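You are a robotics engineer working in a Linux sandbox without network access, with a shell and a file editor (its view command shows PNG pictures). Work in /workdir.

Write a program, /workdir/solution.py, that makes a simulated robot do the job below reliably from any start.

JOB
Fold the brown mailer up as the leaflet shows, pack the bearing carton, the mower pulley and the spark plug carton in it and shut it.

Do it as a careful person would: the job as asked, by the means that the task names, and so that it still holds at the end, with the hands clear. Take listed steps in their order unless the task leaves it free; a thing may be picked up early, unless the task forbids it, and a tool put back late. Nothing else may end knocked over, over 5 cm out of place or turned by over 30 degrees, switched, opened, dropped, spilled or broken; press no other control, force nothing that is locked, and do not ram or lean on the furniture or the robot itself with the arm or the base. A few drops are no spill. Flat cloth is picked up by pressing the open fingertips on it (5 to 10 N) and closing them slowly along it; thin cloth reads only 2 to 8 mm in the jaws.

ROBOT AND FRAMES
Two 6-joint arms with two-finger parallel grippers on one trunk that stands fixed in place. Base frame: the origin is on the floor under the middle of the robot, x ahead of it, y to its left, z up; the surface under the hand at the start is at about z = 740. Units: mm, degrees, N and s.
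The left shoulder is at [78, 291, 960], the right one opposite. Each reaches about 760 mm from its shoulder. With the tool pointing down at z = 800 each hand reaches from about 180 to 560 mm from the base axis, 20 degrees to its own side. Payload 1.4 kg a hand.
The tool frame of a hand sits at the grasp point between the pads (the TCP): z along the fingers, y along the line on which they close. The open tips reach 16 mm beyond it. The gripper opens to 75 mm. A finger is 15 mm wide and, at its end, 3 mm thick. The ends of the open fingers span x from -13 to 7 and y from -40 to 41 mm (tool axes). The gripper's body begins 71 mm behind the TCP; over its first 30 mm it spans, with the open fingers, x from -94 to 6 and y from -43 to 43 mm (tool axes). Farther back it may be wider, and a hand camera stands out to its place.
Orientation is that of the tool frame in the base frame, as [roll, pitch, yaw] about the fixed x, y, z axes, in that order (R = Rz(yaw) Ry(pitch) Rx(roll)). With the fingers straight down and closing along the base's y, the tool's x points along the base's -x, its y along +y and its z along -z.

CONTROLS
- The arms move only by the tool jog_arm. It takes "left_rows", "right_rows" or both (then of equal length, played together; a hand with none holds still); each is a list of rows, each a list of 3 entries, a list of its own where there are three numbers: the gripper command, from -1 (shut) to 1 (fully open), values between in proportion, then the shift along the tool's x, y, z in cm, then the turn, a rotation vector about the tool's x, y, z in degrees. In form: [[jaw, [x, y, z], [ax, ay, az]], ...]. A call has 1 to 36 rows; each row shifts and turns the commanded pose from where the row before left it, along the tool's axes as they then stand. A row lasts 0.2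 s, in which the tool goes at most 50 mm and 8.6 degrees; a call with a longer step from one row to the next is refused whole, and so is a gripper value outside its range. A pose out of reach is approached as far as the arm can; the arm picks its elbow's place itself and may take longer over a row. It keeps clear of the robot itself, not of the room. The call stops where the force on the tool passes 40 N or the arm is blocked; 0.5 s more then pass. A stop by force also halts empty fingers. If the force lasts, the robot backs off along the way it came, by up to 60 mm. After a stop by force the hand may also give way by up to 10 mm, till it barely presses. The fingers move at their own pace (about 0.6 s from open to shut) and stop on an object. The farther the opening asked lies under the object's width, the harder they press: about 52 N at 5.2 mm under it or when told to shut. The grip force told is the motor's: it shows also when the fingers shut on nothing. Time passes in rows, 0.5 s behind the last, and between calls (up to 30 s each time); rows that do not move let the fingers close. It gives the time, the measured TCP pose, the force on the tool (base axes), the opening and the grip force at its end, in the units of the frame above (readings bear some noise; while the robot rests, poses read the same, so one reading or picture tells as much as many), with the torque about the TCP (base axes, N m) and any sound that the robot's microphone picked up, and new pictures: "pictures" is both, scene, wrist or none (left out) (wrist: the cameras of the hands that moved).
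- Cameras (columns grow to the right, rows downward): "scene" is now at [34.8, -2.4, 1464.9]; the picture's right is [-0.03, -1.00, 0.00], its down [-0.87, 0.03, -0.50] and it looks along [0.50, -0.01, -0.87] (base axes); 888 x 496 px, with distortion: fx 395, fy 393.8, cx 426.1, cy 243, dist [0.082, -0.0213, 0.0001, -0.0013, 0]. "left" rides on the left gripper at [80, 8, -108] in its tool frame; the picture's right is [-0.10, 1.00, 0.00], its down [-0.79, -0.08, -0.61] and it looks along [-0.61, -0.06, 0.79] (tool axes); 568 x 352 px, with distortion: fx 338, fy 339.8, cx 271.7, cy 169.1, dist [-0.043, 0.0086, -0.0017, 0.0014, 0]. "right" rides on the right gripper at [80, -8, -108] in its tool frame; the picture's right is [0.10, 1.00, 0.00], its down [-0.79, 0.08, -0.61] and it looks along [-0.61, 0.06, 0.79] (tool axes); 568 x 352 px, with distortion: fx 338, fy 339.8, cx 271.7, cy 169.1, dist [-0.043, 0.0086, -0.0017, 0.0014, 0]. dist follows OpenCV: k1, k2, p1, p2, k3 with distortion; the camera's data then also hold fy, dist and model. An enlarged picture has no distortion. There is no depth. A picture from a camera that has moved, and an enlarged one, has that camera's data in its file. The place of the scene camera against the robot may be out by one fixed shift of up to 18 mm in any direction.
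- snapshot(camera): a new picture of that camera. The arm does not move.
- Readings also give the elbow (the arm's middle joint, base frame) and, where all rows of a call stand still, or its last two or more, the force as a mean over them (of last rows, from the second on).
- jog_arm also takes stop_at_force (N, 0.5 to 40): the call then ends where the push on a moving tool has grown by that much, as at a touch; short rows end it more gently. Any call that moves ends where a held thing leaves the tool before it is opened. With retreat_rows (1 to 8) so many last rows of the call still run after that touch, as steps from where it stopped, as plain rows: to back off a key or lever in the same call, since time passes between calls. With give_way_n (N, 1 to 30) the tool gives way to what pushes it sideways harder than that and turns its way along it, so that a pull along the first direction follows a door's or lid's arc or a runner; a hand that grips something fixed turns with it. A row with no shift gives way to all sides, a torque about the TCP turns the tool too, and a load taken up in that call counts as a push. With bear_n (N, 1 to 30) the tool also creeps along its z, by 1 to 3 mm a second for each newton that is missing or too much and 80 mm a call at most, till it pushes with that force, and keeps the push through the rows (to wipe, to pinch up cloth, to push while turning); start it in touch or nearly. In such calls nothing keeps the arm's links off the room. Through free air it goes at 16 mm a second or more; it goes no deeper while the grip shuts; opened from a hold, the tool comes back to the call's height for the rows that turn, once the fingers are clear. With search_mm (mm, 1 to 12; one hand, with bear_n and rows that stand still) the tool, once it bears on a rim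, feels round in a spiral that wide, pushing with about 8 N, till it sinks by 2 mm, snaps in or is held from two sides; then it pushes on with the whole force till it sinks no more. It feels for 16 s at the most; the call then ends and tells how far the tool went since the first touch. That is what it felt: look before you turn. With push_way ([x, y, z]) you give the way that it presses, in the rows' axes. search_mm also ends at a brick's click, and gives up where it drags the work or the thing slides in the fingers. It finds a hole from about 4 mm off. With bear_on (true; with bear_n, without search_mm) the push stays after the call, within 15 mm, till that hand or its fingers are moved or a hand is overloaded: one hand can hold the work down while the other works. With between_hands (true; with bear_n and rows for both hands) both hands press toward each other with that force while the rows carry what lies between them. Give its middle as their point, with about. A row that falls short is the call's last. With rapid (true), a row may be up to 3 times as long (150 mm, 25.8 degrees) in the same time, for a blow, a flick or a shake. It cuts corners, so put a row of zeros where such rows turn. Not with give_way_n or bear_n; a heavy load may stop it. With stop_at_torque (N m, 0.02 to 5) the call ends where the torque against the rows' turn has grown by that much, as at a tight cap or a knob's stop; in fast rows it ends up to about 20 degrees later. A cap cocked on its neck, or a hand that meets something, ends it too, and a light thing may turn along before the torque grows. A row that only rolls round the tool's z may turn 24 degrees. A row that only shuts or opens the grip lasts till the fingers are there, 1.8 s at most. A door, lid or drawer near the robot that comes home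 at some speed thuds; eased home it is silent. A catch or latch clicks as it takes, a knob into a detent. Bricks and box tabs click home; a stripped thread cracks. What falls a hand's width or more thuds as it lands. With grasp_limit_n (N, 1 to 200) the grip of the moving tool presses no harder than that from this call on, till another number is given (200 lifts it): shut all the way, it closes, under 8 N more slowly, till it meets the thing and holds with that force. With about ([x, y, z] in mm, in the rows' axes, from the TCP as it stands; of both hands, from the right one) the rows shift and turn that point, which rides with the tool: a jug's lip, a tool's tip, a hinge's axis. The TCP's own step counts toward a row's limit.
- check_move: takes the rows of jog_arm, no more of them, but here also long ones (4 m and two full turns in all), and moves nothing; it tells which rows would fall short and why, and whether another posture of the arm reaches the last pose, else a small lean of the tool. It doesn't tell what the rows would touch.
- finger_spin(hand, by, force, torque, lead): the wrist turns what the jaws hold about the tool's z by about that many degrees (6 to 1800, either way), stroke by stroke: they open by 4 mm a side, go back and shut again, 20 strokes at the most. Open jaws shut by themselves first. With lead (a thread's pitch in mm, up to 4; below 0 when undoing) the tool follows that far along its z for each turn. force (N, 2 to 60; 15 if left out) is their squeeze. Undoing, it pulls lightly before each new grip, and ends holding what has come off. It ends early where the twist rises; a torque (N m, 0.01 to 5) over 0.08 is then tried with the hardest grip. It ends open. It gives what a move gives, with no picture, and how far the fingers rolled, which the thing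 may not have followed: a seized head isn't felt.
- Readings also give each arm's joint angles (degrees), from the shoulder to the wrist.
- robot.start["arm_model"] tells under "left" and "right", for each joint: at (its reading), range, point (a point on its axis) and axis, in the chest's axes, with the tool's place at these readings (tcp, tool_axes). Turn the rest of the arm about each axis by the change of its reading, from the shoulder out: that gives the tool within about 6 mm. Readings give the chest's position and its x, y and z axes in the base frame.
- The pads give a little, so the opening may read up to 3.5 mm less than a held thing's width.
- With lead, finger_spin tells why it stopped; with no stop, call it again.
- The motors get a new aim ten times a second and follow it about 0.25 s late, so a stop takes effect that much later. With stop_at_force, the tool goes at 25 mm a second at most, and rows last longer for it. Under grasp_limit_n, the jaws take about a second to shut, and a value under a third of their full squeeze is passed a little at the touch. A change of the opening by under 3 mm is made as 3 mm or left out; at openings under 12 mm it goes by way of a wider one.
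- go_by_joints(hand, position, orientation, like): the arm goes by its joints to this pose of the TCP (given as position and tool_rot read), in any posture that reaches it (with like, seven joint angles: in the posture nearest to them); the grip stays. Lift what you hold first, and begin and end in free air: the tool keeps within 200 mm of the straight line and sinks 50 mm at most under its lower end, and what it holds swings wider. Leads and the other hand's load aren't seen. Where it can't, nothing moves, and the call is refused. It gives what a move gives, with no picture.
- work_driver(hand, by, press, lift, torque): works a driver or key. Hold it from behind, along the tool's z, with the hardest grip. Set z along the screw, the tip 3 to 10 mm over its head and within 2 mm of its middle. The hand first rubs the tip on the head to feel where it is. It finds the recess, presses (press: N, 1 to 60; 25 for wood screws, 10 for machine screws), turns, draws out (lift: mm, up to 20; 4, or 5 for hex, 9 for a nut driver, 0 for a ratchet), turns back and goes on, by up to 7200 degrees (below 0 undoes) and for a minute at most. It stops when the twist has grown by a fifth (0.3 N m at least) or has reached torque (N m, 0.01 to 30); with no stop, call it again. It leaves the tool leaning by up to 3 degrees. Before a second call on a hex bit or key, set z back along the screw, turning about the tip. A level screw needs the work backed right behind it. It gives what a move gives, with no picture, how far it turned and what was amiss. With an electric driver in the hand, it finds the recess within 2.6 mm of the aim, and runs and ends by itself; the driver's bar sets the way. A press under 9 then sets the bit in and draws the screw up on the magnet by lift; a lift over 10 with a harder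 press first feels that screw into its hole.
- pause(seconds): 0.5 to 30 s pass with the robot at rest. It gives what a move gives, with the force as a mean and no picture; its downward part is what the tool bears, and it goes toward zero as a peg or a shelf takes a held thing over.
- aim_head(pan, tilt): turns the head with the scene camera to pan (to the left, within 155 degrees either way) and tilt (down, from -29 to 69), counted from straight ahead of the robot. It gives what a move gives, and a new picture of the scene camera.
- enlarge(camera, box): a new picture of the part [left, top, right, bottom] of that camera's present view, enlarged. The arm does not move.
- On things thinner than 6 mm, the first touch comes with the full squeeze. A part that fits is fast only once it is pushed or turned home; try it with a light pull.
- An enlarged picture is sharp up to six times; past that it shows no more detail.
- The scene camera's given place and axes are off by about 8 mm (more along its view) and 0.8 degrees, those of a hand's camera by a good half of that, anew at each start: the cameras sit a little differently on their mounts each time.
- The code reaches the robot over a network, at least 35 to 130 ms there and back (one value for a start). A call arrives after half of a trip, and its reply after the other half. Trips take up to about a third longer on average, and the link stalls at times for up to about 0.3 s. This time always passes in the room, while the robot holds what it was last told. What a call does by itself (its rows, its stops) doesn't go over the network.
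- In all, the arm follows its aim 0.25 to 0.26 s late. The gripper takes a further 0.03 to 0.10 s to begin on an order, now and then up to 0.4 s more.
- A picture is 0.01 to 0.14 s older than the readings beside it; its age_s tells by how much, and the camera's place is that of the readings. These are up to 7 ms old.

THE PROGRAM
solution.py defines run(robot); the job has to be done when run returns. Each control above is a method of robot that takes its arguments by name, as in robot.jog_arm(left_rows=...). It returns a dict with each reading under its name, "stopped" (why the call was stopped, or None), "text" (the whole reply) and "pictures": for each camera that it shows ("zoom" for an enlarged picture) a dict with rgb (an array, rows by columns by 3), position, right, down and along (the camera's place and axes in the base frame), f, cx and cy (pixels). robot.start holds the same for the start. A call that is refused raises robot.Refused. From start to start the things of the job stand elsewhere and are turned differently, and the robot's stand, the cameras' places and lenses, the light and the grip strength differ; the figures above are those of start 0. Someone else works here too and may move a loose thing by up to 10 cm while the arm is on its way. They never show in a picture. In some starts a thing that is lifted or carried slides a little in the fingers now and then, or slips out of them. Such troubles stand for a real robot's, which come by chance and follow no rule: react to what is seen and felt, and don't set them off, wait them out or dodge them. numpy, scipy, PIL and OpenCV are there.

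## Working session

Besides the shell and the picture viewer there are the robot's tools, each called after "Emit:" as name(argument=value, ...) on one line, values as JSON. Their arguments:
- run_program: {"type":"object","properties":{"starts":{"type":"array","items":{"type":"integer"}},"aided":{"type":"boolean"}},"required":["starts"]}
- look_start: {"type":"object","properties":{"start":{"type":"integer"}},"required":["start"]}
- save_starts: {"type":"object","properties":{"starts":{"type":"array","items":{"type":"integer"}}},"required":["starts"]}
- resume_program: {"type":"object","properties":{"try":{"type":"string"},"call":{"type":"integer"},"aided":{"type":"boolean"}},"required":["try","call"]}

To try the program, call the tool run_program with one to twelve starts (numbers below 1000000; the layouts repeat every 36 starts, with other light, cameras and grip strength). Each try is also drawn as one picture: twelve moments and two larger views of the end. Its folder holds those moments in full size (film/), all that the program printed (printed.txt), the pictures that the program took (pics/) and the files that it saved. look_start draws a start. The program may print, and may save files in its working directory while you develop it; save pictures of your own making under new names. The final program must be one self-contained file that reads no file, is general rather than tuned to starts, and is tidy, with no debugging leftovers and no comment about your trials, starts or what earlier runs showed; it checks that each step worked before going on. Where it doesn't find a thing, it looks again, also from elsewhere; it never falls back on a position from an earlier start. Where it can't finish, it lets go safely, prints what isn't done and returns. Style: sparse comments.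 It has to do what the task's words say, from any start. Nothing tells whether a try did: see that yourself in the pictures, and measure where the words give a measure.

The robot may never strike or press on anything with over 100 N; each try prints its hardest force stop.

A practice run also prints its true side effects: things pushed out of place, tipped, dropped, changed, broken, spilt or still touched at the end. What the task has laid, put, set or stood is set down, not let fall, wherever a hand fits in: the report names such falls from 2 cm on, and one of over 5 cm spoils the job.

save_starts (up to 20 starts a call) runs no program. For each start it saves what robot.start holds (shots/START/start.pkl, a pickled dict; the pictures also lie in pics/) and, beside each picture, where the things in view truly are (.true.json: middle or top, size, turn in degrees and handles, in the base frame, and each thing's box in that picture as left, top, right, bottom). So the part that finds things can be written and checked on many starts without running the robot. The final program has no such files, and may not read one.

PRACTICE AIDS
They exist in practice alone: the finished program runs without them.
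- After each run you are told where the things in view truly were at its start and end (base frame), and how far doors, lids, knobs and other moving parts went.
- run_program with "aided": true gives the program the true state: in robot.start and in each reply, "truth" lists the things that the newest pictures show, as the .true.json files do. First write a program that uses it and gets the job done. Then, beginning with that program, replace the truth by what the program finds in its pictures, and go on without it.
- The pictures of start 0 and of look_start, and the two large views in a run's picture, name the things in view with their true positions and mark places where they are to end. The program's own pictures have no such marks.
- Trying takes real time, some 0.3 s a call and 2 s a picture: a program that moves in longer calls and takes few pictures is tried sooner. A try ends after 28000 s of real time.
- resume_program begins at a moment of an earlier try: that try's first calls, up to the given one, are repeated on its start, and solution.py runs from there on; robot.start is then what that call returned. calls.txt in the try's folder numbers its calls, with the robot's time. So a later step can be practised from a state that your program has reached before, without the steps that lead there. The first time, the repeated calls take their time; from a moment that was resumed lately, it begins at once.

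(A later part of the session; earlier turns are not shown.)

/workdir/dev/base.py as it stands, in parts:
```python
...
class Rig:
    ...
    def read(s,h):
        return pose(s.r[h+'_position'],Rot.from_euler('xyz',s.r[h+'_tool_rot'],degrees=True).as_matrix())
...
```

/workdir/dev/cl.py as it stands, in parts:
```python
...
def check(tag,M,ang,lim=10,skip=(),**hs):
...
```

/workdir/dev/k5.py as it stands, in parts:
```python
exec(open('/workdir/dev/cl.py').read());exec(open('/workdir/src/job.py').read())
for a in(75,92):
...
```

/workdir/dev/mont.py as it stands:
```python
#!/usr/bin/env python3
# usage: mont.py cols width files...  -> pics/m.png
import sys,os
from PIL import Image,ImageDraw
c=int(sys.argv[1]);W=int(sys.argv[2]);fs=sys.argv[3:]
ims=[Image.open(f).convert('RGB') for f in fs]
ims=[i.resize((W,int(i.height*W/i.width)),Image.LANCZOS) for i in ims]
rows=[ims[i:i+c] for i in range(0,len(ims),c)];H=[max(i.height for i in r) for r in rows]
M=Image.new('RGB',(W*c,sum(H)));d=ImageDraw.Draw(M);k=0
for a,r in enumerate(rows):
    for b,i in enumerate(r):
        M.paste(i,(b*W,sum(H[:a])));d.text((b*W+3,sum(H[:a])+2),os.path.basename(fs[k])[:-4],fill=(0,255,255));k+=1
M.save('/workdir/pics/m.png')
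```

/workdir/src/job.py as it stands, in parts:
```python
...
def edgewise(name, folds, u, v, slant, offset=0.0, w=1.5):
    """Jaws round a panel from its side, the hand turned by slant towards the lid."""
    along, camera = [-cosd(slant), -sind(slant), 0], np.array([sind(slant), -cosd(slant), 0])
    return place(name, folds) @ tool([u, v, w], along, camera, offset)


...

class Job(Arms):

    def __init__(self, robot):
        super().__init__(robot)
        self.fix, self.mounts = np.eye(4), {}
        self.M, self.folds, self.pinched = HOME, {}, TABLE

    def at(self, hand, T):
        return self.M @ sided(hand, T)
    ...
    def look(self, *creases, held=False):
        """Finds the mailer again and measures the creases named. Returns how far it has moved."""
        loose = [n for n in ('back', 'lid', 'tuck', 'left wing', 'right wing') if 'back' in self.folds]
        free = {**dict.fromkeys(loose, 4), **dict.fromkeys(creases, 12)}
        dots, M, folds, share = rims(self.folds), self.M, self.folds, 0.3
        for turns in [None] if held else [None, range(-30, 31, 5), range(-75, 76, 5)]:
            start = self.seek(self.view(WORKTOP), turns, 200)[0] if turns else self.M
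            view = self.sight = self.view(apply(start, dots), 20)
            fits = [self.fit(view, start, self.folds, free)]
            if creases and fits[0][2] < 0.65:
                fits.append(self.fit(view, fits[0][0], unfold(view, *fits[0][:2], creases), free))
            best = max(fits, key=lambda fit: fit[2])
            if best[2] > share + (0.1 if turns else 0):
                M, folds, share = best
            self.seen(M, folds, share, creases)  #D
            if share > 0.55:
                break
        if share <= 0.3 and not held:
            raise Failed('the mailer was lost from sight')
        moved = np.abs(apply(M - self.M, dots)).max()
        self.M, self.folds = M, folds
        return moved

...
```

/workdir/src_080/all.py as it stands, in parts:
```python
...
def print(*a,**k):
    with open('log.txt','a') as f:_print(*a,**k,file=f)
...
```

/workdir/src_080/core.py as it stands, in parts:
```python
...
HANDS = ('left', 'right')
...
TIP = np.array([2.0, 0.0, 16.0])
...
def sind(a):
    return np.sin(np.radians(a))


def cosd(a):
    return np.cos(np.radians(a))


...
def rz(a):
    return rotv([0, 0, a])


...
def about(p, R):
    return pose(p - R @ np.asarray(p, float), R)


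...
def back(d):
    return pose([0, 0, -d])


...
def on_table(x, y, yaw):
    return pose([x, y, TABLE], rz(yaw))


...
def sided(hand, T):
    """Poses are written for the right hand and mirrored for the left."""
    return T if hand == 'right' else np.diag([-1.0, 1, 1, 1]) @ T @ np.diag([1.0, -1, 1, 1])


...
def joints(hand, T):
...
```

```bash
cd /workdir; tail -n +18 src/dbg.py | cut -c1-260; cat src/all.py src/b.sh | cut -c1-200; grep -n "" runs/080_start77/log.txt | sed -n '/flap/,$p' | tail -48 | cut -c1-200
```

```text
def short(n):return ''.join(w[0] for w in n.split()) if ' ' in n else n
def I(a):return ','.join('%.0f'%x for x in a).replace('-0','0')
def note(s,tag,hands='',shot=True):
    aided=bool(TRUE)
    if shot and aided:s.call('snapshot',camera='scene')
    o='%s #%d %.0fs'%(tag,len(LOG)+N0,s.reply['clock']);M=s.M
    if aided:
        m=TRUE['brown mailer'];D=inv(M)@GAUGE[0]@true_pose();o+=' (%s/%d)'%(I([*D[:2,3],m['centre'][2]-741,yaw_of(D)]),m['tilt'])
    for h in HANDS:
        if h[0] in hands:o+=' %s[%s e%s w%.0f]'%(h[0].upper(),I(apply(inv(M),s.tip(h))),I(M[:3,:3].T@apply(s.pose(h)-s.aim(h),TIP)),s.width(h))
    for n,a in sorted(true_folds().items()):
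        if abs(LAST.get(n,0)-a)>=2.5:LAST[n]=a;o+=' %s=%.0f'%(short(n),a)
    print(o);STATES[len(LOG)+N0]=s.reply['clock'],pickle.dumps({k:v for k,v in s.__dict__.items() if k not in('robot','reply','wide','sight')})
    pickle.dump((LOG,STATES),open('log.pkl','wb'))
GAUGE=[np.eye(4)]
def gauge(s):
    if TRUE:s.call('snapshot',camera='scene');GAUGE[0]=s.gauge=s.M@inv(true_pose())
def seen(s,M,folds,share,free=()):
    if 'brown mailer' not in TRUE:return print('  saw',I([*M[:2,3],yaw_of(M)]),'%.2f'%share,*['%s=%.0f'%(short(n),folds[n]) for n in free])
    D=inv(GAUGE[0]@true_pose())@M;F=true_folds()
    print('  saw',I([*M[:2,3],yaw_of(M)]),'e'+I([*D[:2,3],yaw_of(D)]),'%.2f'%share,*['%s=%.0f/%.0f'%(short(n),folds[n],F.get(n,-99)) for n in free])
def resume(robot):
    global N0
    import zlib
    r=robot.pause(seconds=.5);robot.start.update({k:v for k,v in r.items() if k!='clock'});g=Job(robot);N0,S=SAVED[min(SAVED,key=lambda c:abs(c-robot.start['clock']))];N0+=1
    g.__dict__.update(pickle.loads(zlib.decompress(S)));GAUGE[0]=getattr(g,'gauge',np.eye(4));g.n0=N0-1;g.trim={h:t if len(t)==3 else np.zeros(3) for h,t in g.trim.items()}
    g.wide=View(g.call('snapshot',camera='scene')['pictures']['scene']);return g
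STATES={};N0=0
Arms.note=note;Arms.seen=seen

_print=print
def print(*a,**k):
    with open('log.txt','a') as f:_print(*a,**k,file=f)
def where(g):
    if TRUE:g.call('snapshot',camera='scene');print('  items',*[n.split()[0]+' '+I(apply(inv(true_pose()),TRUE[n]['centre'])) for n in SHAPES if n in TRUE])
Arms.where=where
def run(robot):
    import traceback
    g=resume(robot) if 'SAVED' in globals() else Job(robot)
    try:
        for i,(name,step) in enumerate(STEPS):
            if i<getattr(g,'stage',0):continue
            if i>=globals().get('STOP',99):return _print('stopped before',name)
            g.stage=i;step(g);g.stage=i+1
            if i==0:gauge(g)
            g.note('== '+name)
        _print('DONE')
    except Failed as e:print('FAILED',e);_print('FAILED in',name,e);g.note('end')
    except Exception:print(traceback.format_exc());_print('CRASH in',name);g.note('end')
    finally:
        if TRUE:print('final',{short(k):round(v) for k,v in true_folds().items()});g.where()
#!/bin/bash
# b.sh [main]  -> debug build with the given main file; b.sh final -> final build
cd /workdir/src
if [ "$1" = final ]; then cat core.py card.py see.py job.py main.py | grep -v '#D$' > ../solution.py
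else cat core.py card.py see.py job.py dbg.py $(for f in "${@:-main}"; do echo $f.py; done) > ../solution.py; fi
python3 -m py_compile ../solution.py
246:flap #644 956s (-2,0,1,0/0) L[-90,84,115 e0,7,19 w2] R[41,84,221 e1,0,4 w2] lid=-6
247:turned #646 961s (-4,4,1,2/0) L[-94,86,115 e-4,10,19 w2] R[41,61,203 e2,-2,7 w3] tuck=93
248:== the flap #655 983s (-2,-8,0,0/0) lid=1 tuck=52
249:  saw 368,-6,-98 e1,0,0 0.79 lid=-1/1 tuck=55/52
250:  saw 368,-6,-98 e1,0,0 0.79 lid=-1/1
251:wings #663 993s (3,-8,1,5/0) L[-123,66,136 e-1,2,6 w2] R[122,65,129 e0,1,0 w2] lw=-9
252:turned #665 999s (-3,-8,4,9/2) L[-101,30,121 e-8,-9,-9 w2] R[86,40,133 e-8,1,4 w2] lw=90 rw=105
253:== the wings #670 1016s (0,-10,0,8/0) lw=49 rw=62
254:  saw 357,-7,-90 e1,-1,0 0.78 lid=-3/-1 lw=50/49 rw=61/62
255:beside #675 1023s (-1,1,0,0/0) L[-158,68,143 e1,0,-1 w58] R[159,68,144 e0,-1,-1 w58]
256: >> stopped in row 30 (right hand): the held thing left the tool
257:squeezed #679 1037s (-39,10,6,-3/3) L[-64,63,152 e-2,-4,17 w38] R[59,62,135 e-3,-5,1 w8] lw=69 lid=5 rw=163 tuck=41
258:free #684 1051s (-26,10,19,-3/16) L[-62,5,143 e4,-13,36 w39] li=84 lt=96 lid=23 rw=103
259:  saw 368,-4,-93 e24,1,0 0.49 lid=37/23 tuck=55/42
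260:  saw 367,15,-93 e5,0,0 0.72 lid=34/23 tuck=55/42
261:ridge #692 1060s (6,5,38,-6/35) L[-37,-41,142 e5,-12,38 w39] R[22,-59,209 e5,-4,41 w74] tuck=44
262: >> stopped in row 2 (left hand): the force on the tool passed its limit at 40 N (the readings are from after the stop)
263:bent #694 1061s (8,6,42,-7/38) L[-36,-42,151 e-4,-8,4 w38] R[26,-64,219 e-2,1,-14 w75]
264: >> stopped in row 3 (right hand): the force on the tool passed its limit at 61 N (the readings are from after the stop)
265:lowered #696 1062s (5,15,41,-5/37) L[-37,-36,148 e-4,-8,4 w39] R[34,-60,215 e-2,1,-14 w75]
266: >> stopped in row 3 (right hand): the force on the tool passed its limit at 48 N (the readings are from after the stop)
267:in #698 1064s (5,17,45,-7/40) L[-38,-37,150 e-4,-8,4 w38] R[36,-69,210 e-2,1,-14 w75]
268:  saw 367,15,-93 e-3,-19,6 0.30 lid=69/22
269:on #705 1074s (4,17,45,-6/40) L[-37,-36,151 e-4,-7,5 w38] R[37,65,86 e-23,61,31 w0]
270:out #707 1078s (-87,-11,43,1/37) L[-119,-63,162 e5,-25,6 w38] R[53,21,61 e-7,18,7 w0]
271:held #709 1080s (-87,-11,43,1/37) R[63,2,35 e-3,5,-4 w0]
272:  saw 367,15,-93 e87,9,-1 0.30 lid=88/22
273: >> the right forearm leant on something, up to 6 N | stopped in row 27 (left hand): the force on the tool passed its limit at 50 N (t
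274: >> stopped in row 15 (left hand): the force on the tool passed its limit at 45 N (the readings are from after the stop)
275:pressed #713 1089s (-13,-114,53,28/29) L[-60,24,163 e0,0,0 w38] R[71,4,34 e3,-13,-3 w0] lw=96 lid=-50 rw=136 tuck=29
276: >> stopped in row 17 (left hand): the force on the tool passed its limit at 44 N (the readings are from after the stop)
277:pressed #715 1094s (-8,-113,52,28/29) L[-58,24,161 e0,0,0 w38] R[81,5,32 e3,-13,-3 w0] rw=132
278:FAILED something holds the lid ajar
279:end #718 1098s (-233,-174,92,42/52) lw=84 lid=-34 rw=102 tuck=34
280:final {'ri': 93, 'rbe': 90, 'rt': 88, 'rw': 102, 'ro': 90, 'li': 85, 'lfe': 90, 'lid': -34, 'back': 89, 'lt': 95, 'tuck': 34, 'rfe': 90, 'lo': 90, 'lbe': 90, 'lw': 84, 'front': 90}
281:  items spark 33,-20,76 bearing 7,-35,110 mower 60,-36,46
```

```bash
cd /workdir; cat dev/crop.py; python3 dev/crop.py 080_start77 4 655 663 665 670 672 675 677 679
```

```text
# crop.py RUN cols call... : the scene snapshots of these calls, middle part -> pics/m.png
import sys,re,glob,subprocess
from PIL import Image
run=sys.argv[1];calls=[l.split() for l in open(f'/workdir/runs/{run}/calls.txt') if l[0].isdigit()]
shots=[int(c[0]) for c in calls if c[3] in('snapshot','enlarge','aim_head')]
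fs=sorted(glob.glob(f'/workdir/runs/{run}/pics/*.png'),key=lambda f:int(f.split('/')[-1].split('_')[0]))
fs=[f for f in fs if not f.split('/')[-1].startswith('000')][::-1];m=dict(zip(shots[::-1],fs));out=[]
for n in sys.argv[3:]:
    k=max(c for c in shots if c<=int(n));im=Image.open(m[k])
    if 'scene' in m[k]:im=im.crop((270,130,590,340))
    im.save(f'/tmp/{k}.png');out.append(f'/tmp/{k}.png')
c=int(sys.argv[2]);subprocess.run(['python3','/workdir/dev/mont.py',str(c),str(min(800,1600//c))]+out)
```

View /workdir/pics/m.png

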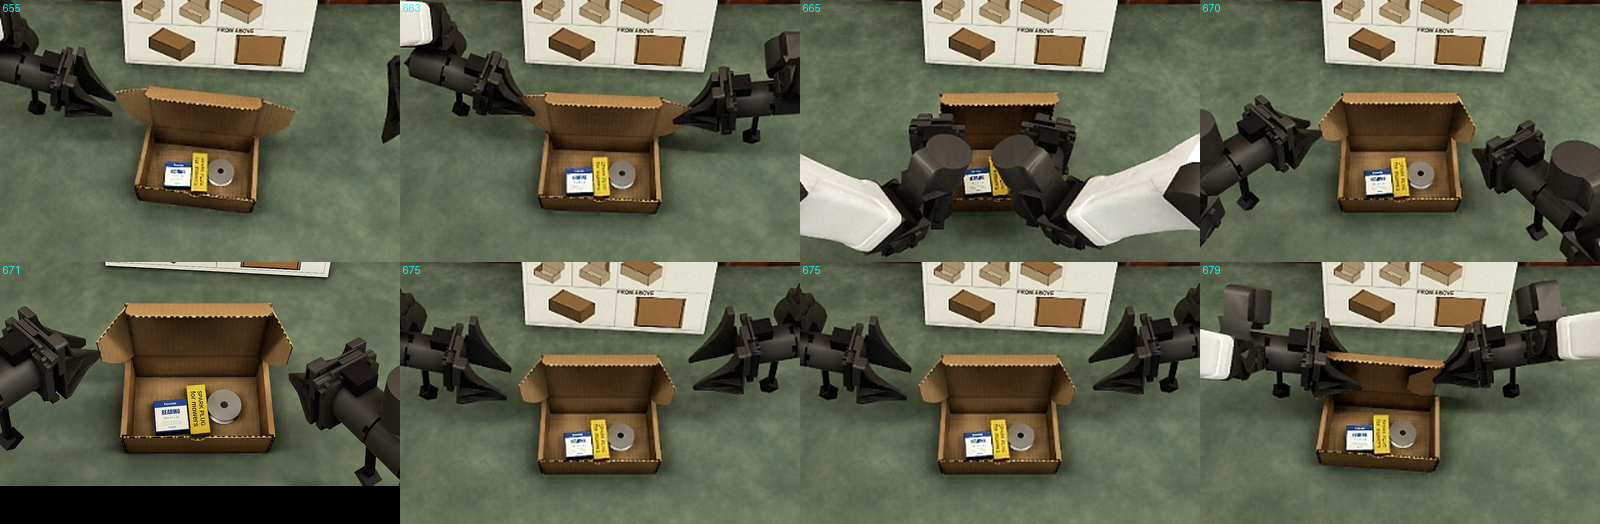

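```bash
cd /workdir; grep -n "" runs/080_start90/log.txt | sed -n '/flap/,$p' | tail -40 | cut -c1-200; for r in runs/080_start* runs/079_start*; do echo $r $(grep -A3 '== packing' $r/log.txt | grep saw | head -1 | cut -c1-30) $(grep -E '== the flap|== the wings|^squeezed.*lw|^free' $r/log.txt | sed 's/#[0-9]* [0-9]*s//; s/L\[[^ ]* /L[/; s/R\[[^ ]* /R[/'); done | cut -c6-330
```

```text
238:flap #624 940s (0,3,1,0/0) L[-86,78,111 e3,6,14 w2] R[44,92,212 e4,0,-4 w2] lid=-8
239:turned #626 946s (0,3,1,1/1) L[-87,78,110 e2,6,13 w2] R[47,72,200 e7,2,5 w2] tuck=96
240:== the flap #635 968s (0,2,0,1/0) lid=0 tuck=53
241:  saw 382,11,-93 e0,-2,-1 0.77 lid=1/0 tuck=54/53
242:  saw 382,11,-93 e0,-2,-1 0.77 lid=1/0
243:wings #643 978s (0,2,1,2/0) L[-124,71,130 e-2,2,0 w2] R[122,70,128 e0,1,-2 w2] lw=-3
244:turned #645 984s (-4,7,1,3/0) L[-100,43,128 e-6,-1,-2 w2] R[89,45,132 e-4,2,1 w2] lw=97 rw=99
245:== the wings #650 1000s (-2,7,0,2/0) lw=54 rw=56
246:  saw 387,12,-92 e0,-2,-1 0.75 lid=-0/0 lw=55/54 rw=55/56
247:beside #655 1008s (0,2,0,1/0) L[-155,67,145 e1,0,0 w58] R[157,69,144 e1,2,0 w58]
248:squeezed #658 1017s (-15,-4,2,0/1) L[-59,64,143 e3,-3,8 w9] R[60,63,139 e-2,-5,4 w5] lw=172 rw=172 tuck=30
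249:free #663 1030s (-12,-4,0,2/0) L[-59,18,126 e6,-4,17 w9] lid=32 rw=103
250:  saw 383,24,-91 e1,-1,-1 0.55 lid=37/32 tuck=54/28
251:ridge #669 1038s (0,4,1,2/0) L[-46,12,113 e4,1,10 w9] R[17,-53,171 e-1,0,1 w74] lid=46
252:bent #671 1043s (1,5,2,4/1) L[-46,5,110 e-13,48,10 w9] R[22,-20,116 e9,-45,-27 w75] tuck=40
253:lowered #673 1045s (-1,11,1,5/0) L[-46,-1,89 e-12,54,14 w9] R[16,-14,97 e9,-41,-26 w75] lid=65 tuck=-11
254:in #675 1048s (-1,10,0,5/0) L[-46,2,91 e4,3,6 w9] R[25,-59,136 e0,1,-2 w74] tuck=0
255: >> stopped in row 14 (right hand): the force on the tool passed its limit at 45 N (the readings are from after the stop)
256:  saw 366,27,-99 e-40,3,-2 0.32 lid=66/62
257: >> stopped in row 12 (right hand): the arm was blocked
258: >> stopped in row 18 (right hand): the arm was blocked
259:on #680 1059s (43,-53,2,-11/1) L[-4,-37,110 e-3,0,4 w9] R[54,-77,176 e0,0,0 w14] lid=55 tuck=-88
260:out #682 1063s (66,-64,26,-37/14) L[-94,-29,107 e-3,-4,-2 w17] R[35,-71,181 e-19,6,5 w2] lw=103 lid=62 tuck=-102
261:held #684 1070s (61,-62,60,-75/33) R[16,-28,147 e-55,-27,109 w2] lid=83 tuck=-126
262:  saw 366,27,-99 e-75,-44,76 0.30 lid=88/83
263:pressed #690 1080s (58,-61,60,-77/34) L[-62,-59,37 e0,3,0 w0] R[15,-26,145 e-56,-26,107 w2]
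264:  saw 366,27,-99 e-39,-351,89 0.30 lid=90/47
265:  saw 366,27,-99 e-39,-351,89 0.30 lid=90/47
266:  saw 366,27,-99 e-39,-351,89 0.30 lid=90/47
267:FAILED the mailer was lost from sight
268:end #698 1088s (352,-32,31,-89/16) lid=47 tuck=-51
269:final {'li': 90, 'lfe': 90, 'ri': 87, 'lt': 90, 'rt': 93, 'lo': 90, 'ro': 90, 'rbe': 90, 'rfe': 90, 'lbe': 90, 'front': 90, 'rw': 103, 'back': 88, 'lw': 103, 'lid': 47, 'tuck': -51}
270:  items spark -32,-17,33 bearing -71,-9,21 mower 8,-17,44
080_start51 saw 388,-11,-90 e0,0,0 0.77 == the flap (1,1,0,0/0) lid=0 tuck=51 == the wings (2,7,0,0/0) lw=55 rw=55 squeezed (0,1,0,0/0) L[e2,-3,6 w7] R[e-1,-2,1 w7] lw=172 lid=-3 rw=172 free (0,2,0,0/0) L[e6,-2,21 w7] back=91 lid=32 rw=103
080_start55 saw 393,-9,-91 e0,-1,0 0.86 == the flap (0,1,0,1/0) back=90 lid=1 tuck=52 == the wings (1,3,0,0/0) lw=55 rw=55 squeezed (0,-2,0,1/0) L[e1,-2,6 w7] R[e-2,0,5 w7] lw=172 rw=172 free (0,0,0,1/0) L[e5,-1,20 w7] lid=36 rw=103
080_start72 saw 399,-13,-92 e1,1,0 0.80 == the flap (-2,-1,0,0/0) lid=2 tuck=52 == the wings (1,5,0,1/0) lw=54 rw=56 squeezed (0,-5,1,0/0) L[e4,-5,7 w8] R[e-2,-2,5 w7] lw=172 rw=172 free (0,-3,0,1/0) L[e7,-3,21 w7] lid=35 rw=103
080_start73 saw 395,-6,-90 e-1,0,0 0.95 == the flap (2,2,0,1/0) lid=1 tuck=54 == the wings (1,4,0,0/0) lw=55 rw=54 squeezed (3,-3,1,1/0) L[e3,-3,6 w7] R[e-2,-3,5 w7] lw=172 rw=172 free (3,-1,0,1/0) L[e7,-1,19 w7] back=90 lid=37 rw=103
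080_start74 saw 385,6,-91 e0,-1,1 0.78 l == the flap (-1,1,0,-1/0) lid=0 tuck=52 == the wings (-1,5,0,0/0) lw=55 rw=55 squeezed (-1,1,0,0/0) L[e1,-3,6 w7] R[e-2,-2,3 w7] lw=172 rw=172 free (-1,2,0,1/0) L[e4,-2,18 w7] lid=34 rw=103
080_start75 saw 394,11,-94 e1,-1,0 0.88 == the flap (0,1,0,1/0) lw=-5 lid=1 tuck=51 == the wings (0,1,0,1/0) lw=54 rw=56 squeezed (1,0,0,0/0) L[e2,-1,4 w7] R[e-2,-1,6 w8] lw=172 lid=-2 rw=172 free (1,2,0,1/0) L[e6,0,17 w7] back=91 lid=35 rw=103
080_start77 saw 384,13,-92 e1,0,0 0.76 l == the flap (-2,-8,0,0/0) lid=1 tuck=52 == the wings (0,-10,0,8/0) lw=49 rw=62 squeezed (-39,10,6,-3/3) L[e-2,-4,17 w38] R[e-3,-5,1 w8] lw=69 lid=5 rw=163 tuck=41 free (-26,10,19,-3/16) L[e4,-13,36 w39] li=84 lt=96 lid=23 rw=103
080_start80 saw 393,-8,-89 e-1,0,-1 0.83 == the flap (1,2,0,1/0) lid=1 tuck=52 == the wings (1,4,0,1/0) lw=55 rw=56 squeezed (0,0,0,1/0) L[e2,-3,11 w8] R[e-2,-2,2 w7] lw=172 rw=172 free (0,2,0,1/0) L[e7,-2,23 w8] back=91 lid=36 rw=103
080_start83 saw 395,-6,-90 e0,0,0 0.84 l == the flap (1,-1,0,1/0) lid=2 tuck=52 == the wings (-1,1,0,0/0) lw=55 rw=54 squeezed (-2,-2,0,0/0) L[e0,-2,7 w7] R[e-2,-2,3 w7] lw=172 rw=172 free (-1,0,0,1/0) L[e5,-1,20 w7] back=91 lid=36 rw=103
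080_start84 saw 375,-3,-94 e0,-2,0 0.70 == the flap (0,3,0,0/0) lid=-0 tuck=52 == the wings (-2,7,0,-2/0) lw=57 rw=52 squeezed (0,1,0,1/0) L[e2,-4,6 w7] R[e-2,0,5 w7] lw=172 rw=172 free (0,3,0,2/0) L[e5,-3,18 w7] back=91 front=90 lid=32 rw=103
080_start85 saw 388,-1,-93 e0,1,-1 0.83 == the flap (-1,1,0,1/0) lid=1 tuck=53 == the wings (-2,3,0,-1/0) lw=56 rw=54 squeezed (0,-4,0,1/0) L[e2,-4,8 w7] R[e-2,-3,4 w7] back=90 lw=172 rw=172 free (2,-1,0,2/0) L[e6,-2,19 w7] lid=36 rw=103
080_start90 saw 382,10,-93 e1,-3,0 0.74 == the flap (0,2,0,1/0) lid=0 tuck=53 == the wings (-2,7,0,2/0) lw=54 rw=56 squeezed (-15,-4,2,0/1) L[e3,-3,8 w9] R[e-2,-5,4 w5] lw=172 rw=172 tuck=30 free (-12,-4,0,2/0) L[e6,-4,17 w9] lid=32 rw=103
079_start39 saw 389,15,-91 e0,0,1 0.84 l == the flap (-1,2,0,1/0) back=90 lid=1 tuck=52 == the wings (0,4,0,1/0) lw=54 rw=56 squeezed (3,-2,1,0/0) L[e1,-3,6 w7] R[e-3,-3,3 w8] lw=172 rw=172 free (4,0,0,1/0) L[e5,-2,19 w7] lid=36 rw=103
079_start40 saw 411,6,-98 e2,-1,0 0.75 l == the flap (-3,3,0,1/0) lid=0 tuck=53 == the wings (-1,3,0,1/0) lw=54 rw=56 squeezed (0,0,0,1/0) L[e1,-2,3 w8] R[e-1,-2,5 w8] lw=172 rw=172 free (-1,1,0,1/0) L[e4,0,15 w8] back=91 lid=36 rw=103
079_start42 saw 394,-3,-90 e0,-1,1 0.72 == the flap (1,2,0,0/0) lid=1 tuck=52 == the wings (3,8,0,1/0) lw=54 rw=57 squeezed (-2,1,0,0/0) L[e2,-2,10 w8] R[e-3,-2,1 w7] lw=172 rw=172 tuck=48 free (0,3,0,0/0) L[e6,-2,23 w8] lid=36 rw=103
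079_start43 saw 385,-13,-91 e0,-2,0 0.76 == the flap (0,1,0,0/0) lid=1 tuck=53 == the wings (-1,7,0,0/0) lw=55 rw=55 squeezed (1,1,0,0/0) L[e2,-2,8 w7] R[e-1,-1,0 w8] lw=172 rw=172 free (1,3,0,0/0) L[e6,-1,20 w7] lid=33 rw=103
079_start45 saw 395,-8,-90 e0,1,0 0.94 l == the flap (0,1,0,1/0) lw=-5 lid=0 tuck=52 == the wings (-3,5,0,-1/0) lw=57 rw=53 squeezed (-2,-1,1,0/0) L[e2,-2,5 w7] R[e-3,-3,4 w7] lw=172 rw=172 free (-2,1,0,1/0) L[e5,0,18 w7] back=91 lid=36 rw=103
079_start46 saw 393,-6,-89 e-1,1,0 0.90 == the flap (2,0,0,-1/0) lid=1 tuck=53 == the wings (1,3,0,-1/0) lw=55 rw=54 squeezed (2,-4,0,0/0) L[e2,-3,2 w7] R[e-1,-1,5 w8] lw=172 lid=-2 rw=172 free (2,-4,0,0/0) L[e5,0,17 w7] lid=34 rw=103
079_start49 saw 389,-10,-90 e0,0,0 0.66 == the flap (0,-1,0,0/0) lid=1 tuck=53 == the wings (-3,4,0,-1/0) lw=56 rw=54 squeezed (-1,-3,1,0/0) L[e3,-2,8 w7] R[e-3,-3,4 w7] lw=172 rw=172 free (-1,0,0,1/0) L[e7,0,21 w7] back=90 lid=35 rw=103
079_start50 saw 394,-5,-90 e0,-1,0 0.69 == the flap (1,1,0,0/0) lid=1 tuck=51 == the wings (0,4,0,0/0) lw=55 rw=55 squeezed (1,0,0,0/0) L[e3,-3,8 w7] R[e-1,-2,2 w7] lw=172 rw=172 free (1,2,0,0/0) L[e7,-2,20 w7] back=91 lid=35 rw=103
079_start51
079_start52 saw 388,-22,-87 e-1,-3,0 0.7 == the flap (1,2,0,-1/0) lid=0 tuck=52 == the wings (2,7,0,-1/0) lw=54 rw=55 squeezed (0,-1,0,-1/0) L[e1,-4,4 w7] R[e-2,-4,6 w7] lw=172 lid=-2 rw=172 free (0,0,0,-1/0) L[e5,0,20 w7] back=91 lid=32 rw=103
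079_start53 saw 394,-10,-91 e0,0,0 0.84 == the flap (0,-2,0,0/0) back=90 lid=1 tuck=52 == the wings (-1,2,0,-1/0) lw=55 rw=54 squeezed (0,-4,0,0/0) L[e1,-4,7 w7] R[e-2,-3,4 w7] lw=172 rw=172 free (0,-2,0,0/0) L[e4,-3,20 w7] lid=35 rw=103
079_start55
```

```bash
cd /workdir; python3 dev/crop.py 080_start90 3 655 658 663 664 669 671; cat dev/tc.py | cut -c1-220; cat dev/ed.py
```

```text
# tc.py RUN hand call... [name=angle]: clearances of the measured hand against the true mailer
exec(open('/workdir/dev/cl.py').read())
NM={'front wall':'front','back wall':'back','lid':'lid','tuck flap':'tuck'}
for _s in HANDS:NM.update({_s+' front ear':_s+' front ear',_s+' back ear':_s+' back ear',_s+' lid wing':_s+' wing',_s+' outer wall':_s+' outer',_s+' wall top':_s+' top',_s+' inner wall':_s+' inner'})
LOG,ST=pickle.load(open(f'/workdir/runs/{sys.argv[1]}/log.pkl','rb'));off=min(ST)-1 if min(ST)>len(LOG) or max(ST)>len(LOG) else 0
off=max(ST)-len(LOG) if max(ST)>len(LOG) else 0
for n in map(int,sys.argv[3:]):
    e=LOG[n-1-off];T=e['truth'];S=pickle.loads(ST[max([k for k in ST if k<=n] or [min(ST)])][1]);m=T['brown mailer'];M=S['gauge']@on_table(*m['centre'][:2],m['yaw'])
    F={NM[k]:t['now'] for k,t in T.items() if k in NM};hs={h:(inv(M)@e['pose'][h],e['width'][h]) for h in HANDS if h[0] in sys.argv[2]}
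    for h,(P,w) in hs.items():z=P[:3,2];print(n,h[0],'tip',apply(P,TIP).round(),'lean %.0f tilt %.0f'%(np.degrees(np.arctan2(-z[0],-z[2])),np.degrees(np.arcsin(z[1]))),'y',P[:3,1].round(2).tolist(),'q',joints(h,e['pose']
    check('',M,F,6,**hs)
class Ed:
    def __init__(s,f):s.f='/workdir/src/'+f;s.s=open(s.f).read()
    def rep(s,a,b,n=1):
        assert s.s.count(a)==n,(a,s.s.count(a));s.s=s.s.replace(a,b);return s
    def cut(s,a,b,new):
        assert s.s.count(a)==1,(a,s.s.count(a));i=s.s.index(a);j=s.s.index(b,i+1) if b else len(s.s);s.s=s.s[:i]+new+s.s[j:];return s
    def save(s):open(s.f,'w').write(s.s)
```

View /workdir/pics/m.png

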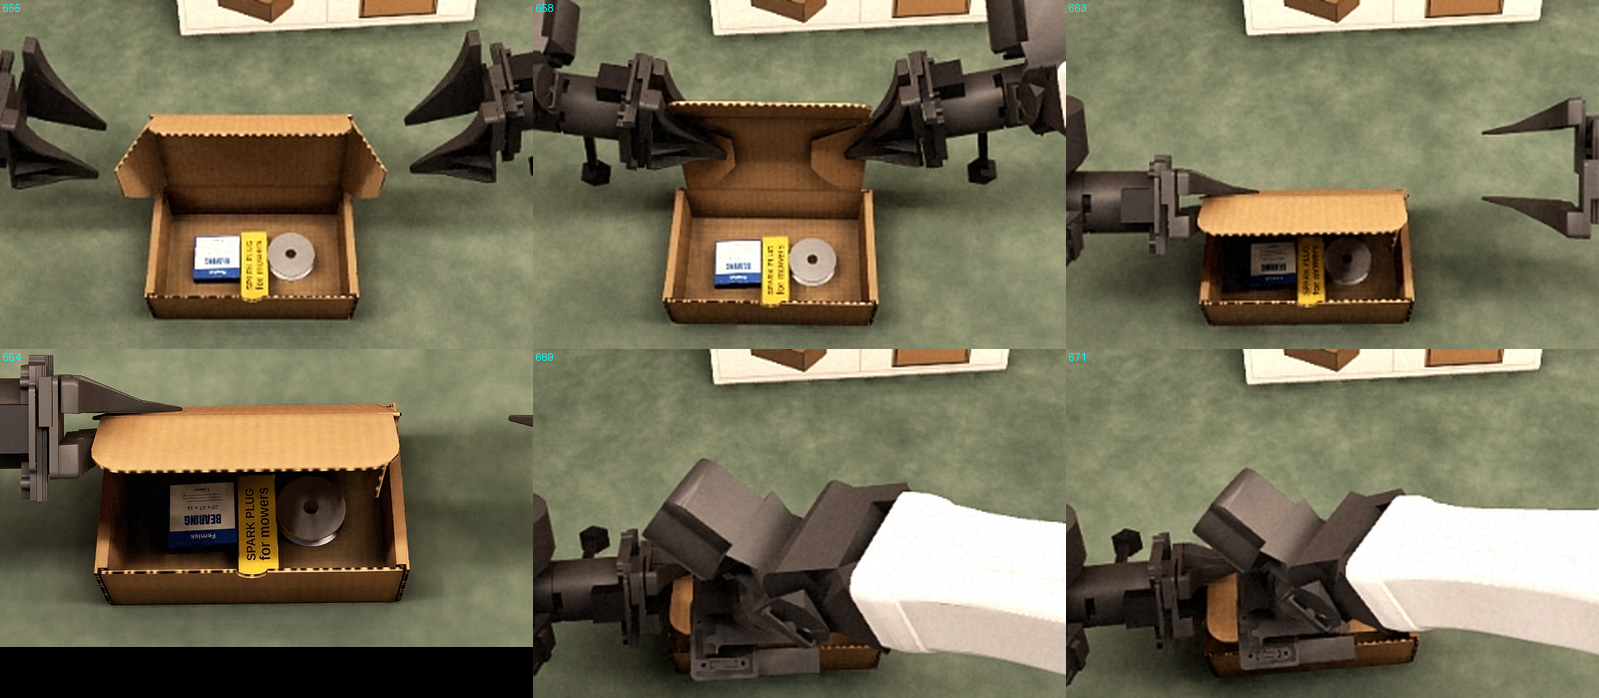

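```bash
cd /workdir; cat dev/cl.py | cut -c1-240; cat dev/pics.py dev/lib.py | cut -c1-200; python3 dev/tc.py 080_start90 lr 655 658 669;  python3 dev/tc.py 080_start80 lr $(grep -E '^(ridge|bent|lowered|in) ' runs/080_start80/log.txt | tail -4| sed 's/.*#\([0-9]*\).*/\1/'); sed -n '/^free/,$p' runs/080_start80/log.txt
```

```text
exec(open('/workdir/dev/lib.py').read())
from scipy.spatial import cKDTree
def boxpts(x0,x1,y0,y1,z0,z1,st=7):
    g=[np.linspace(a,b,max(2,int(abs(b-a)/st)+2)) for a,b in((x0,x1),(y0,y1),(z0,z1))]
    return np.stack(np.meshgrid(*g),-1).reshape(-1,3)
def ball(c,r):
    k=np.arange(70)+.5;z=1-2*k/70;a=k*2.39996;s=np.sqrt(1-z*z);return c+r*np.c_[s*np.cos(a),s*np.sin(a),z]
def links(h,q):
    s=1 if h=='left' else -1;R=rz(-s*q[0]);p=np.array([60,300*s,960.0])+R@[20,0,0];P=[p]
    for turn,link in((q[1],[0,0,264]),(q[2]-90,[245,0,60]),(q[3],[74,0,0])):R=R@ry(turn);p=p+R@link;P.append(p)
    return P
def hand(h,T,k):
    w=k/2;o={}
    for s,n in((1,'f+'),(-1,'f-')):
        P=[]
        for d in list(range(0,30,3))+list(range(30,88,6)):
            x0=np.interp(d,[0,30,70,87],[-1,-31,-70,-94]);t=np.interp(d,[0,30,70,87],[3,9,27,20])
            P+=[[x,s*(w+y),16-d] for x in np.linspace(x0,7,int((7-x0)/5)+2) for y in (0,t*np.interp(x,[x0,x0+.5*(7-x0),7],[.5,1,1]))]
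        o[n]=np.array(P)
    o['body']=boxpts(-94,6,-45,45,-101,-68,10)
    o['motor']=np.array([[-44+30*cosd(a),30*sind(a),z] for a in range(0,360,30) for z in range(-170,-100,10)])
    sg=1 if h=='left' else -1
    o['cam']=np.vstack([boxpts(72,100,sg*8-13,sg*8+13,-134,-102),boxpts(0,80,-9,9,-115,-97)])
    o={k:apply(T,v) for k,v in o.items()};P=links(h,joints(h,T))
    o['wrist']=np.vstack([ball(P[3],48),ball(P[2],48)]);o['arm']=np.vstack([ball(p,38) for p in np.linspace(P[2],P[1],6)[1:]])
    return o
def polydist(poly,Q):
    A=np.array(poly,float);B=np.roll(A,-1,0);E=B-A;d=Q[:,None,:2]-A
    t=np.clip((d*E).sum(2)/(E*E).sum(1),0,1);e=np.linalg.norm(d-t[...,None]*E,axis=2).min(1)
    y=Q[:,1:2];cr=((A[:,1]>y)!=(B[:,1]>y))&(Q[:,:1]<A[:,0]+(y-A[:,1])*E[:,0]/np.where(E[:,1]==0,1e-9,E[:,1]))
    e=np.where(cr.sum(1)%2==1,0,e)
    return np.hypot(e,Q[:,2]-1.5)-1.5
def short(n):return ''.join(w[0] for w in n.split()) if ' ' in n else n
def check(tag,M,ang,lim=10,skip=(),**hs):
    out=[];H={}
    for h,(T,j) in hs.items():
        T=M@T;H[h]=P=hand(h,T,j);q=joints(h,T);mm=np.minimum(q-LOW,HIGH-q);s=[]
        for part,X in P.items():
            Y=apply(inv(M),X)
            if Y[:,2].min()<lim:s.append('%s/table %.0f'%(part,Y[:,2].min()))
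            for n in PANELS:
                Q=place(n,ang)
                if (Q[2,2]>.999 and abs(Q[2,3])<1) or(part[0]=='f' and any(k in n for k in skip)):continue
                d=polydist(PANELS[n][3],apply(inv(Q),Y)).min()
                if d<lim:s.append('%s/%s %.0f'%(part,short(n),d))
            c=np.linalg.norm(np.maximum(0,np.c_[X[:,0]-155,X[:,2]-895]),axis=1).min()
            if c<25 and part!='arm':s.append('%s/CHEST %.0f'%(part,c))
        out.append('%s m%.0f(q%d) %s'%(h[0].upper(),mm.min(),mm.argmin()+1,', '.join(s)))
    if len(H)==2:
        d=cKDTree(np.vstack(list(H['left'].values()))).query(np.vstack(list(H['right'].values())))[0].min()
        out.append('arms %.0f'%d)
    print(tag,' | '.join(out))
FRONT=np.array([0.0,-1,0])
def leaning(lean,tilt):return np.array([-sind(lean)*cosd(tilt),sind(tilt),-cosd(lean)*cosd(tilt)])
def finger(u,v,w,lean=0.0,tilt=25.0,offset=0.0):return tool([u,v,w],leaning(lean,tilt),FRONT,offset)
def EG(s,th,ph,f,y=0,u=139,h=38):
    w='back' if s>0 else 'front';n='right '+w+' ear'
    return place(n,{w:th,n:ph})@tool([u,s*(66.5+h),1.5],[-cosd(f),-s*sind(f),0],np.array([s*sind(f),-cosd(f),0]),y)
exec(open('/workdir/dev/lib.py').read())
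import glob
NM={'front wall':'front','back wall':'back','lid':'lid','tuck flap':'tuck'}
for _s in HANDS:NM.update({_s+' front ear':_s+' front ear',_s+' back ear':_s+' back ear',_s+' lid wing':_s+' wing',_s+' outer wall':_s+' outer',_s+' wall top':_s+' top',_s+' inner wall':_s+' inner'})
def zooms(run):
    """yields (call, view(with fix), state after, true M, true folds) for each enlarge"""
    LOG,ST=pickle.load(open(f'/workdir/runs/{run}/log.pkl','rb'))
    fs=sorted([f for f in glob.glob(f'/workdir/runs/{run}/pics/*.png') if not f.split('/')[-1].startswith('000')],key=lambda f:int(f.split('/')[-1].split('_')[0]))
    calls=[i for i,e in enumerate(LOG) if e['name'] in('snapshot','enlarge','aim_head')]
    S=pickle.loads(ST[max(ST)][1])
    for i,f in zip(calls[::-1],fs[::-1]):
        e=LOG[i]
        if e['name']!='enlarge' or i<30 or i+1>=len(LOG):continue
        T=e['truth'];m=T['brown mailer']
        yield i+1,f[:-4],S['fix'],LOG[i+1],S['gauge']@on_table(*m['centre'][:2],m['yaw']),{NM[k]:t['now'] for k,t in T.items() if k in NM}
def load(f,fix):
    v=View(pic(f));v.pose=v.pose@fix;return v
import pickle,sys,json
for f in('core','card','see','job'):exec(open(f'/workdir/src/{f}.py').read())
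np.set_printoptions(precision=1,suppress=True,linewidth=200)
def cal(s,run='055'):
    shots,am,TRUE=pickle.load(open(f'/workdir/runs/{run}_start{s}/cal.pkl','rb'))
    for n,p,r in shots:p['rgb']=cv2.imdecode(p['rgb'],1)
    return shots,am,TRUE
def pic(f):
    p=json.load(open(f+'.json'));p['rgb']=cv2.imread(f+'.png')[:,:,::-1].copy();return p
def over(v,rings,c=(255,0,255)):
    im=v.rgb.copy()
    for r in rings:
        for p in r:
            if 0<=p[0]<im.shape[1]-1 and 0<=p[1]<im.shape[0]-1:im[int(p[1]+.5),int(p[0]+.5)]=c
    return im
def sheet(ims,cols,w=None,name='m'):
    h0,w0=ims[0].shape[:2];w=w or w0;ims=[cv2.resize(i,(w,h0*w//w0),interpolation=cv2.INTER_AREA if w<w0 else cv2.INTER_CUBIC) for i in ims]
    while len(ims)%cols:ims.append(np.zeros_like(ims[0]))
    cv2.imwrite(f'/workdir/pics/{name}.png',np.vstack([np.hstack(ims[i:i+cols]) for i in range(0,len(ims),cols)])[:,:,::-1])
def reading(r,h):return pose(r[h+'_position'],Rotation.from_euler('xyz',r[h+'_tool_rot'],degrees=True).as_matrix())
655 l tip [-154.   67.  145.] lean -77 tilt -1 y [0.02, 1.0, -0.02] q [  -4.   47.   81.   80.   15. -117.] 655 r tip [158.  65. 144.] lean 74 tilt 1 y [-0.02, -1.0, 0.02] q [ -1.  34. 100.  44.  16. -87.]  L m-3(q6)  | R m7(q5)  | arms 310
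658 l tip [-44.  68. 143.] lean -79 tilt -1 y [0.02, 1.0, -0.02] q [  9.  35. 104.  16.  12. -64.] 658 r tip [ 75.  67. 139.] lean 76 tilt -2 y [0.02, -1.0, 0.04] q [ 12.  31. 113.  -4.  19. -45.]  L m3(q5) f+/lid -0, f+/tuck 0, f+/lw 0, f-/lid 5, f-/tuck -1, f-/lw -1 | R m10(q5) f+/lid 4, f+/rw 1, f-/lid -1, f-/rw -1 | arms 118
669 l tip [-47.   9. 113.] lean -83 tilt 5 y [0.04, 0.67, 0.74] q [ 11.  33. 148. -67.  19. -71.] 669 r tip [ 14. -57. 171.] lean 16 tilt 24 y [-0.02, -0.91, -0.41] q [ 58.  14. 105.  35. 102. -38.]  L m10(q5) f+/lid -1, f+/tuck -0, f+/lw 0, f-/lid 6, f-/tuck 2, f-/lw 0 | R m50(q4) f+/tuck 5 | arms 89
669 l tip [-58.  -3. 114.] lean -84 tilt 6 y [0.01, 0.6, 0.8] q [ 17.  38. 150. -85.  27. -65.] 669 r tip [ 17. -58. 170.] lean 16 tilt 23 y [-0.0, -0.91, -0.41] q [ 52.   9. 112.  32.  98. -46.]  L m-0(q4) f+/lid -1, f+/tuck 0, f+/lw -1, f-/tuck 2, f-/lw 1 | R m53(q4)  | arms 96
671 l tip [-58.  -8. 111.] lean -85 tilt -8 y [0.15, 0.58, 0.8] q [ 18.  41. 150. -89.  23. -65.] 671 r tip [ 17. -15. 119.] lean 9 tilt 27 y [-0.16, -0.89, -0.43] q [ 48.  19. 112.  22.  98. -50.]  L m-4(q4) f+/lid -1, f+/lw 2, f-/lid 2, f-/tuck 5, f-/lw 2 | R m60(q3) f+/tuck -1 | arms 67
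673 l tip [-59. -18.  90.] lean -83 tilt -10 y [0.18, 0.36, 0.91] q [ 18.  46. 151. -89.  23. -84.] 673 r tip [ 18. -21.  89.] lean 8 tilt 27 y [-0.17, -0.88, -0.43] q [ 48.  22. 116.  15.  99. -50.]  L m-4(q4) f+/lid -1, f+/lw 2, f-/lid 1, f-/lw 1, f-/lo 4, f-/lt 4 | R m56(q3) f+/tuck -1 | arms 62
675 l tip [-60. -12.  91.] lean -83 tilt -8 y [0.17, 0.32, 0.93] q [ 18.  46. 151. -89.  25. -86.] 675 r tip [ 12. -67. 133.] lean 11 tilt 26 y [-0.18, -0.9, -0.41] q [ 52.  10. 119.  24.  98. -46.]  L m-4(q4) f+/lid -0, f+/lw 5, f-/lid -1, f-/lw -1, f-/lo 6, f-/lt 6 | R m53(q3)  | arms 93
free #663 998s (0,2,0,1/0) L[-59,15,129 e7,-2,23 w8] back=91 lid=36 rw=103
  saw 398,-10,-88 e-1,-1,-1 0.70 lid=36/36 tuck=50/52
ridge #669 1006s (0,2,0,1/0) L[-58,-1,114 e3,1,15 w8] R[18,-56,170 e0,2,0 w75] lid=52
bent #671 1010s (4,-1,0,11/0) L[-52,-20,111 e-7,38,18 w8] R[23,-13,119 e14,-38,-27 w75] lid=54 tuck=115
lowered #673 1013s (3,1,0,12/0) L[-52,-29,90 e-3,43,26 w9] R[24,-15,89 e21,-44,-39 w75] lid=70
in #675 1016s (2,3,0,12/0) L[-54,-20,91 e7,-8,14 w8] R[27,-60,133 e3,2,-2 w75] tuck=101
  saw 399,-11,-76 e-1,-2,0 0.82 lid=70/71
on #682 1026s (1,2,0,0/0) L[-59,-9,91 e6,-8,14 w8] R[37,19,84 e-13,14,32 w0]
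out #684 1030s (1,2,0,0/0) L[-145,2,102 e1,0,0 w16] R[39,15,76 e-12,10,23 w0] lw=103 lid=80 tuck=98
held #686 1032s (1,1,0,0/0) R[40,14,65 e-15,15,28 w0] lid=91 tuck=89
  saw 399,-11,-76 e-1,-1,0 0.86 lid=87/91
pressed #692 1044s (1,1,0,0/0) L[-42,-45,64 e43,20,41 w0] R[40,14,65 e-14,15,28 w0]
  saw 399,-11,-77 e-1,-1,0 0.88 lid=88/91
== shutting the lid #696 1050s (1,1,0,0/0)
final {'lfe': 90, 'front': 89, 'lo': 90, 'lt': 94, 'li': 86, 'rfe': 90, 'rw': 103, 'ro': 90, 'rbe': 90, 'rt': 89, 'ri': 90, 'back': 91, 'lid': 91, 'tuck': 89, 'lbe': 90, 'lw': 103}
  items spark 1,-5,12 bearing -44,7,11 mower 44,3,11
```

```bash
cd /workdir; cat > dev/fk.py <<'E'
exec(open('/workdir/dev/cl.py').read())
exec(open('/workdir/src/job.py').read().split('class Job')[0])
F={'back':90,'front':90,'tuck':53}
for h in HANDS:F.update({h+' outer':90,h+' top':90,h+' inner':90,h+' back ear':90,h+' front ear':90})
def fork(a,lid,slant,flip,v,r=32,jaws=None,clear=0):
    front=3+r*sind(a);jaws=jaws or np.interp(a,[110,145],[50,front+2])
    T=edgewise('lid',{**F,'lid':lid},97+r*cosd(a),v,slant,w=front-jaws/2)@back(clear)
    return (T@about(TIP,rz(180)) if flip else T),jaws
for slant,flip,v in((14,0,200),(28,1,210),(35,1,210),(42,1,210)):
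  for x in (390,):
    M=on_table(x,0,-90);print('slant',slant,flip,x)
    for a,lid,c in((55,0,35),(90,0,0),(175,0,0),(175,36,0),(175,54,0),(175,69,0),(175,74,30)):
        T,j=fork(a,lid,slant,flip,v,clear=c,jaws=16 if c==30 else None)
        G={**F,'lid':lid,'left wing':a if c!=30 else 140,'right wing':100,'tuck':53 if lid<50 else 105}
        check('  %d %d %s'%(a,lid,joints('left',M@sided('left',T)).round()),M,G,25 if lid<50 else 14,('lid','wing'),left=(sided('left',T),j))
E
python3 dev/fk.py
```

```text
slant 14 0 390
  55 0 [ -2.  38.  94.  56.  14. -99.] L m5(q5) 
  90 0 [  5.  32. 108.  19.  15. -68.] L m6(q5) 
  175 0 [ 10.  33. 110.   3.  17. -54.] L m8(q5) f+/tuck 7, f-/tuck 7
  175 36 [ 13.  26. 141. -49.  24. -64.] L m15(q5) f+/tuck 7, f-/tuck 7
  175 54 [ 14.  36. 150. -78.  27. -71.] L m7(q4) f+/tuck 7, f-/tuck 5
  175 69 [  15.   51.  151. -102.   29.  -79.] L m-17(q4) f+/tuck 7, f-/tuck 5, f-/lo 6, f-/lt 6, f-/li 8
  175 74 [   9.   55.  154. -109.   23.  -83.] L m-24(q4) f-/lo 8, f-/lt 8, f-/li 9
slant 28 1 390
  55 0 [-4. 41. 96. 51. 28. 81.] L m19(q5) 
  90 0 [  3.  39. 104.  31.  28.  96.] L m18(q6) 
  175 0 [  8.  40. 104.  23.  29. 106.] L m8(q6) 
  175 36 [  9.  33. 135. -35.  34. 103.] L m11(q6) 
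  175 54 [ 10.  40. 143. -66.  36. 100.] L m14(q6) 
  175 69 [ 10.  52. 145. -90.  38.  96.] L m-5(q4) f+/lo 9, f+/lt 9, f+/li 12
  175 74 [  6.  54. 148. -98.  33.  93.] L m-13(q4) f+/lo 13, f+/lt 13
slant 35 1 390
  55 0 [-3. 37. 96. 51. 35. 85.] L m26(q5) 
  90 0 [  4.  36. 103.  35.  35.  97.] L m17(q6) 
  175 0 [  8.  37. 102.  29.  36. 105.] L m9(q6) f+/tuck 22, f-/tuck 22
  175 36 [ 11.  27. 137. -31.  42. 103.] L m11(q6) f+/tuck 22, f-/tuck 22
  175 54 [ 12.  35. 147. -64.  45. 100.] L m14(q6) 
  175 69 [ 13.  50. 149. -93.  47.  96.] L m-8(q4) f+/lo 11, f+/lt 11, f+/li 14
  175 74 [   8.   53.  154. -103.   43.   93.] L m-18(q4) 
slant 42 1 390
  55 0 [-1. 34. 95. 52. 42. 88.] L m26(q6) 
  90 0 [  5.  34. 102.  39.  42.  98.] L m16(q6) 
  175 0 [ 10.  35. 100.  34.  43. 105.] L m9(q6) f+/tuck 15, f-/tuck 15
  175 36 [ 13.  22. 139. -26.  50. 104.] L m10(q6) f+/tuck 15, f-/tuck 15
  175 54 [ 15.  31. 151. -63.  54. 101.] L m13(q6) f+/tuck 10
  175 69 [ 16.  48. 154. -95.  57.  97.] L m-10(q4) f+/tuck 10, f+/lo 13, f+/lt 13
  175 74 [  12.   53.  159. -108.   54.   94.] L m-23(q4) f+/tuck 12, wrist/CHEST 8
```

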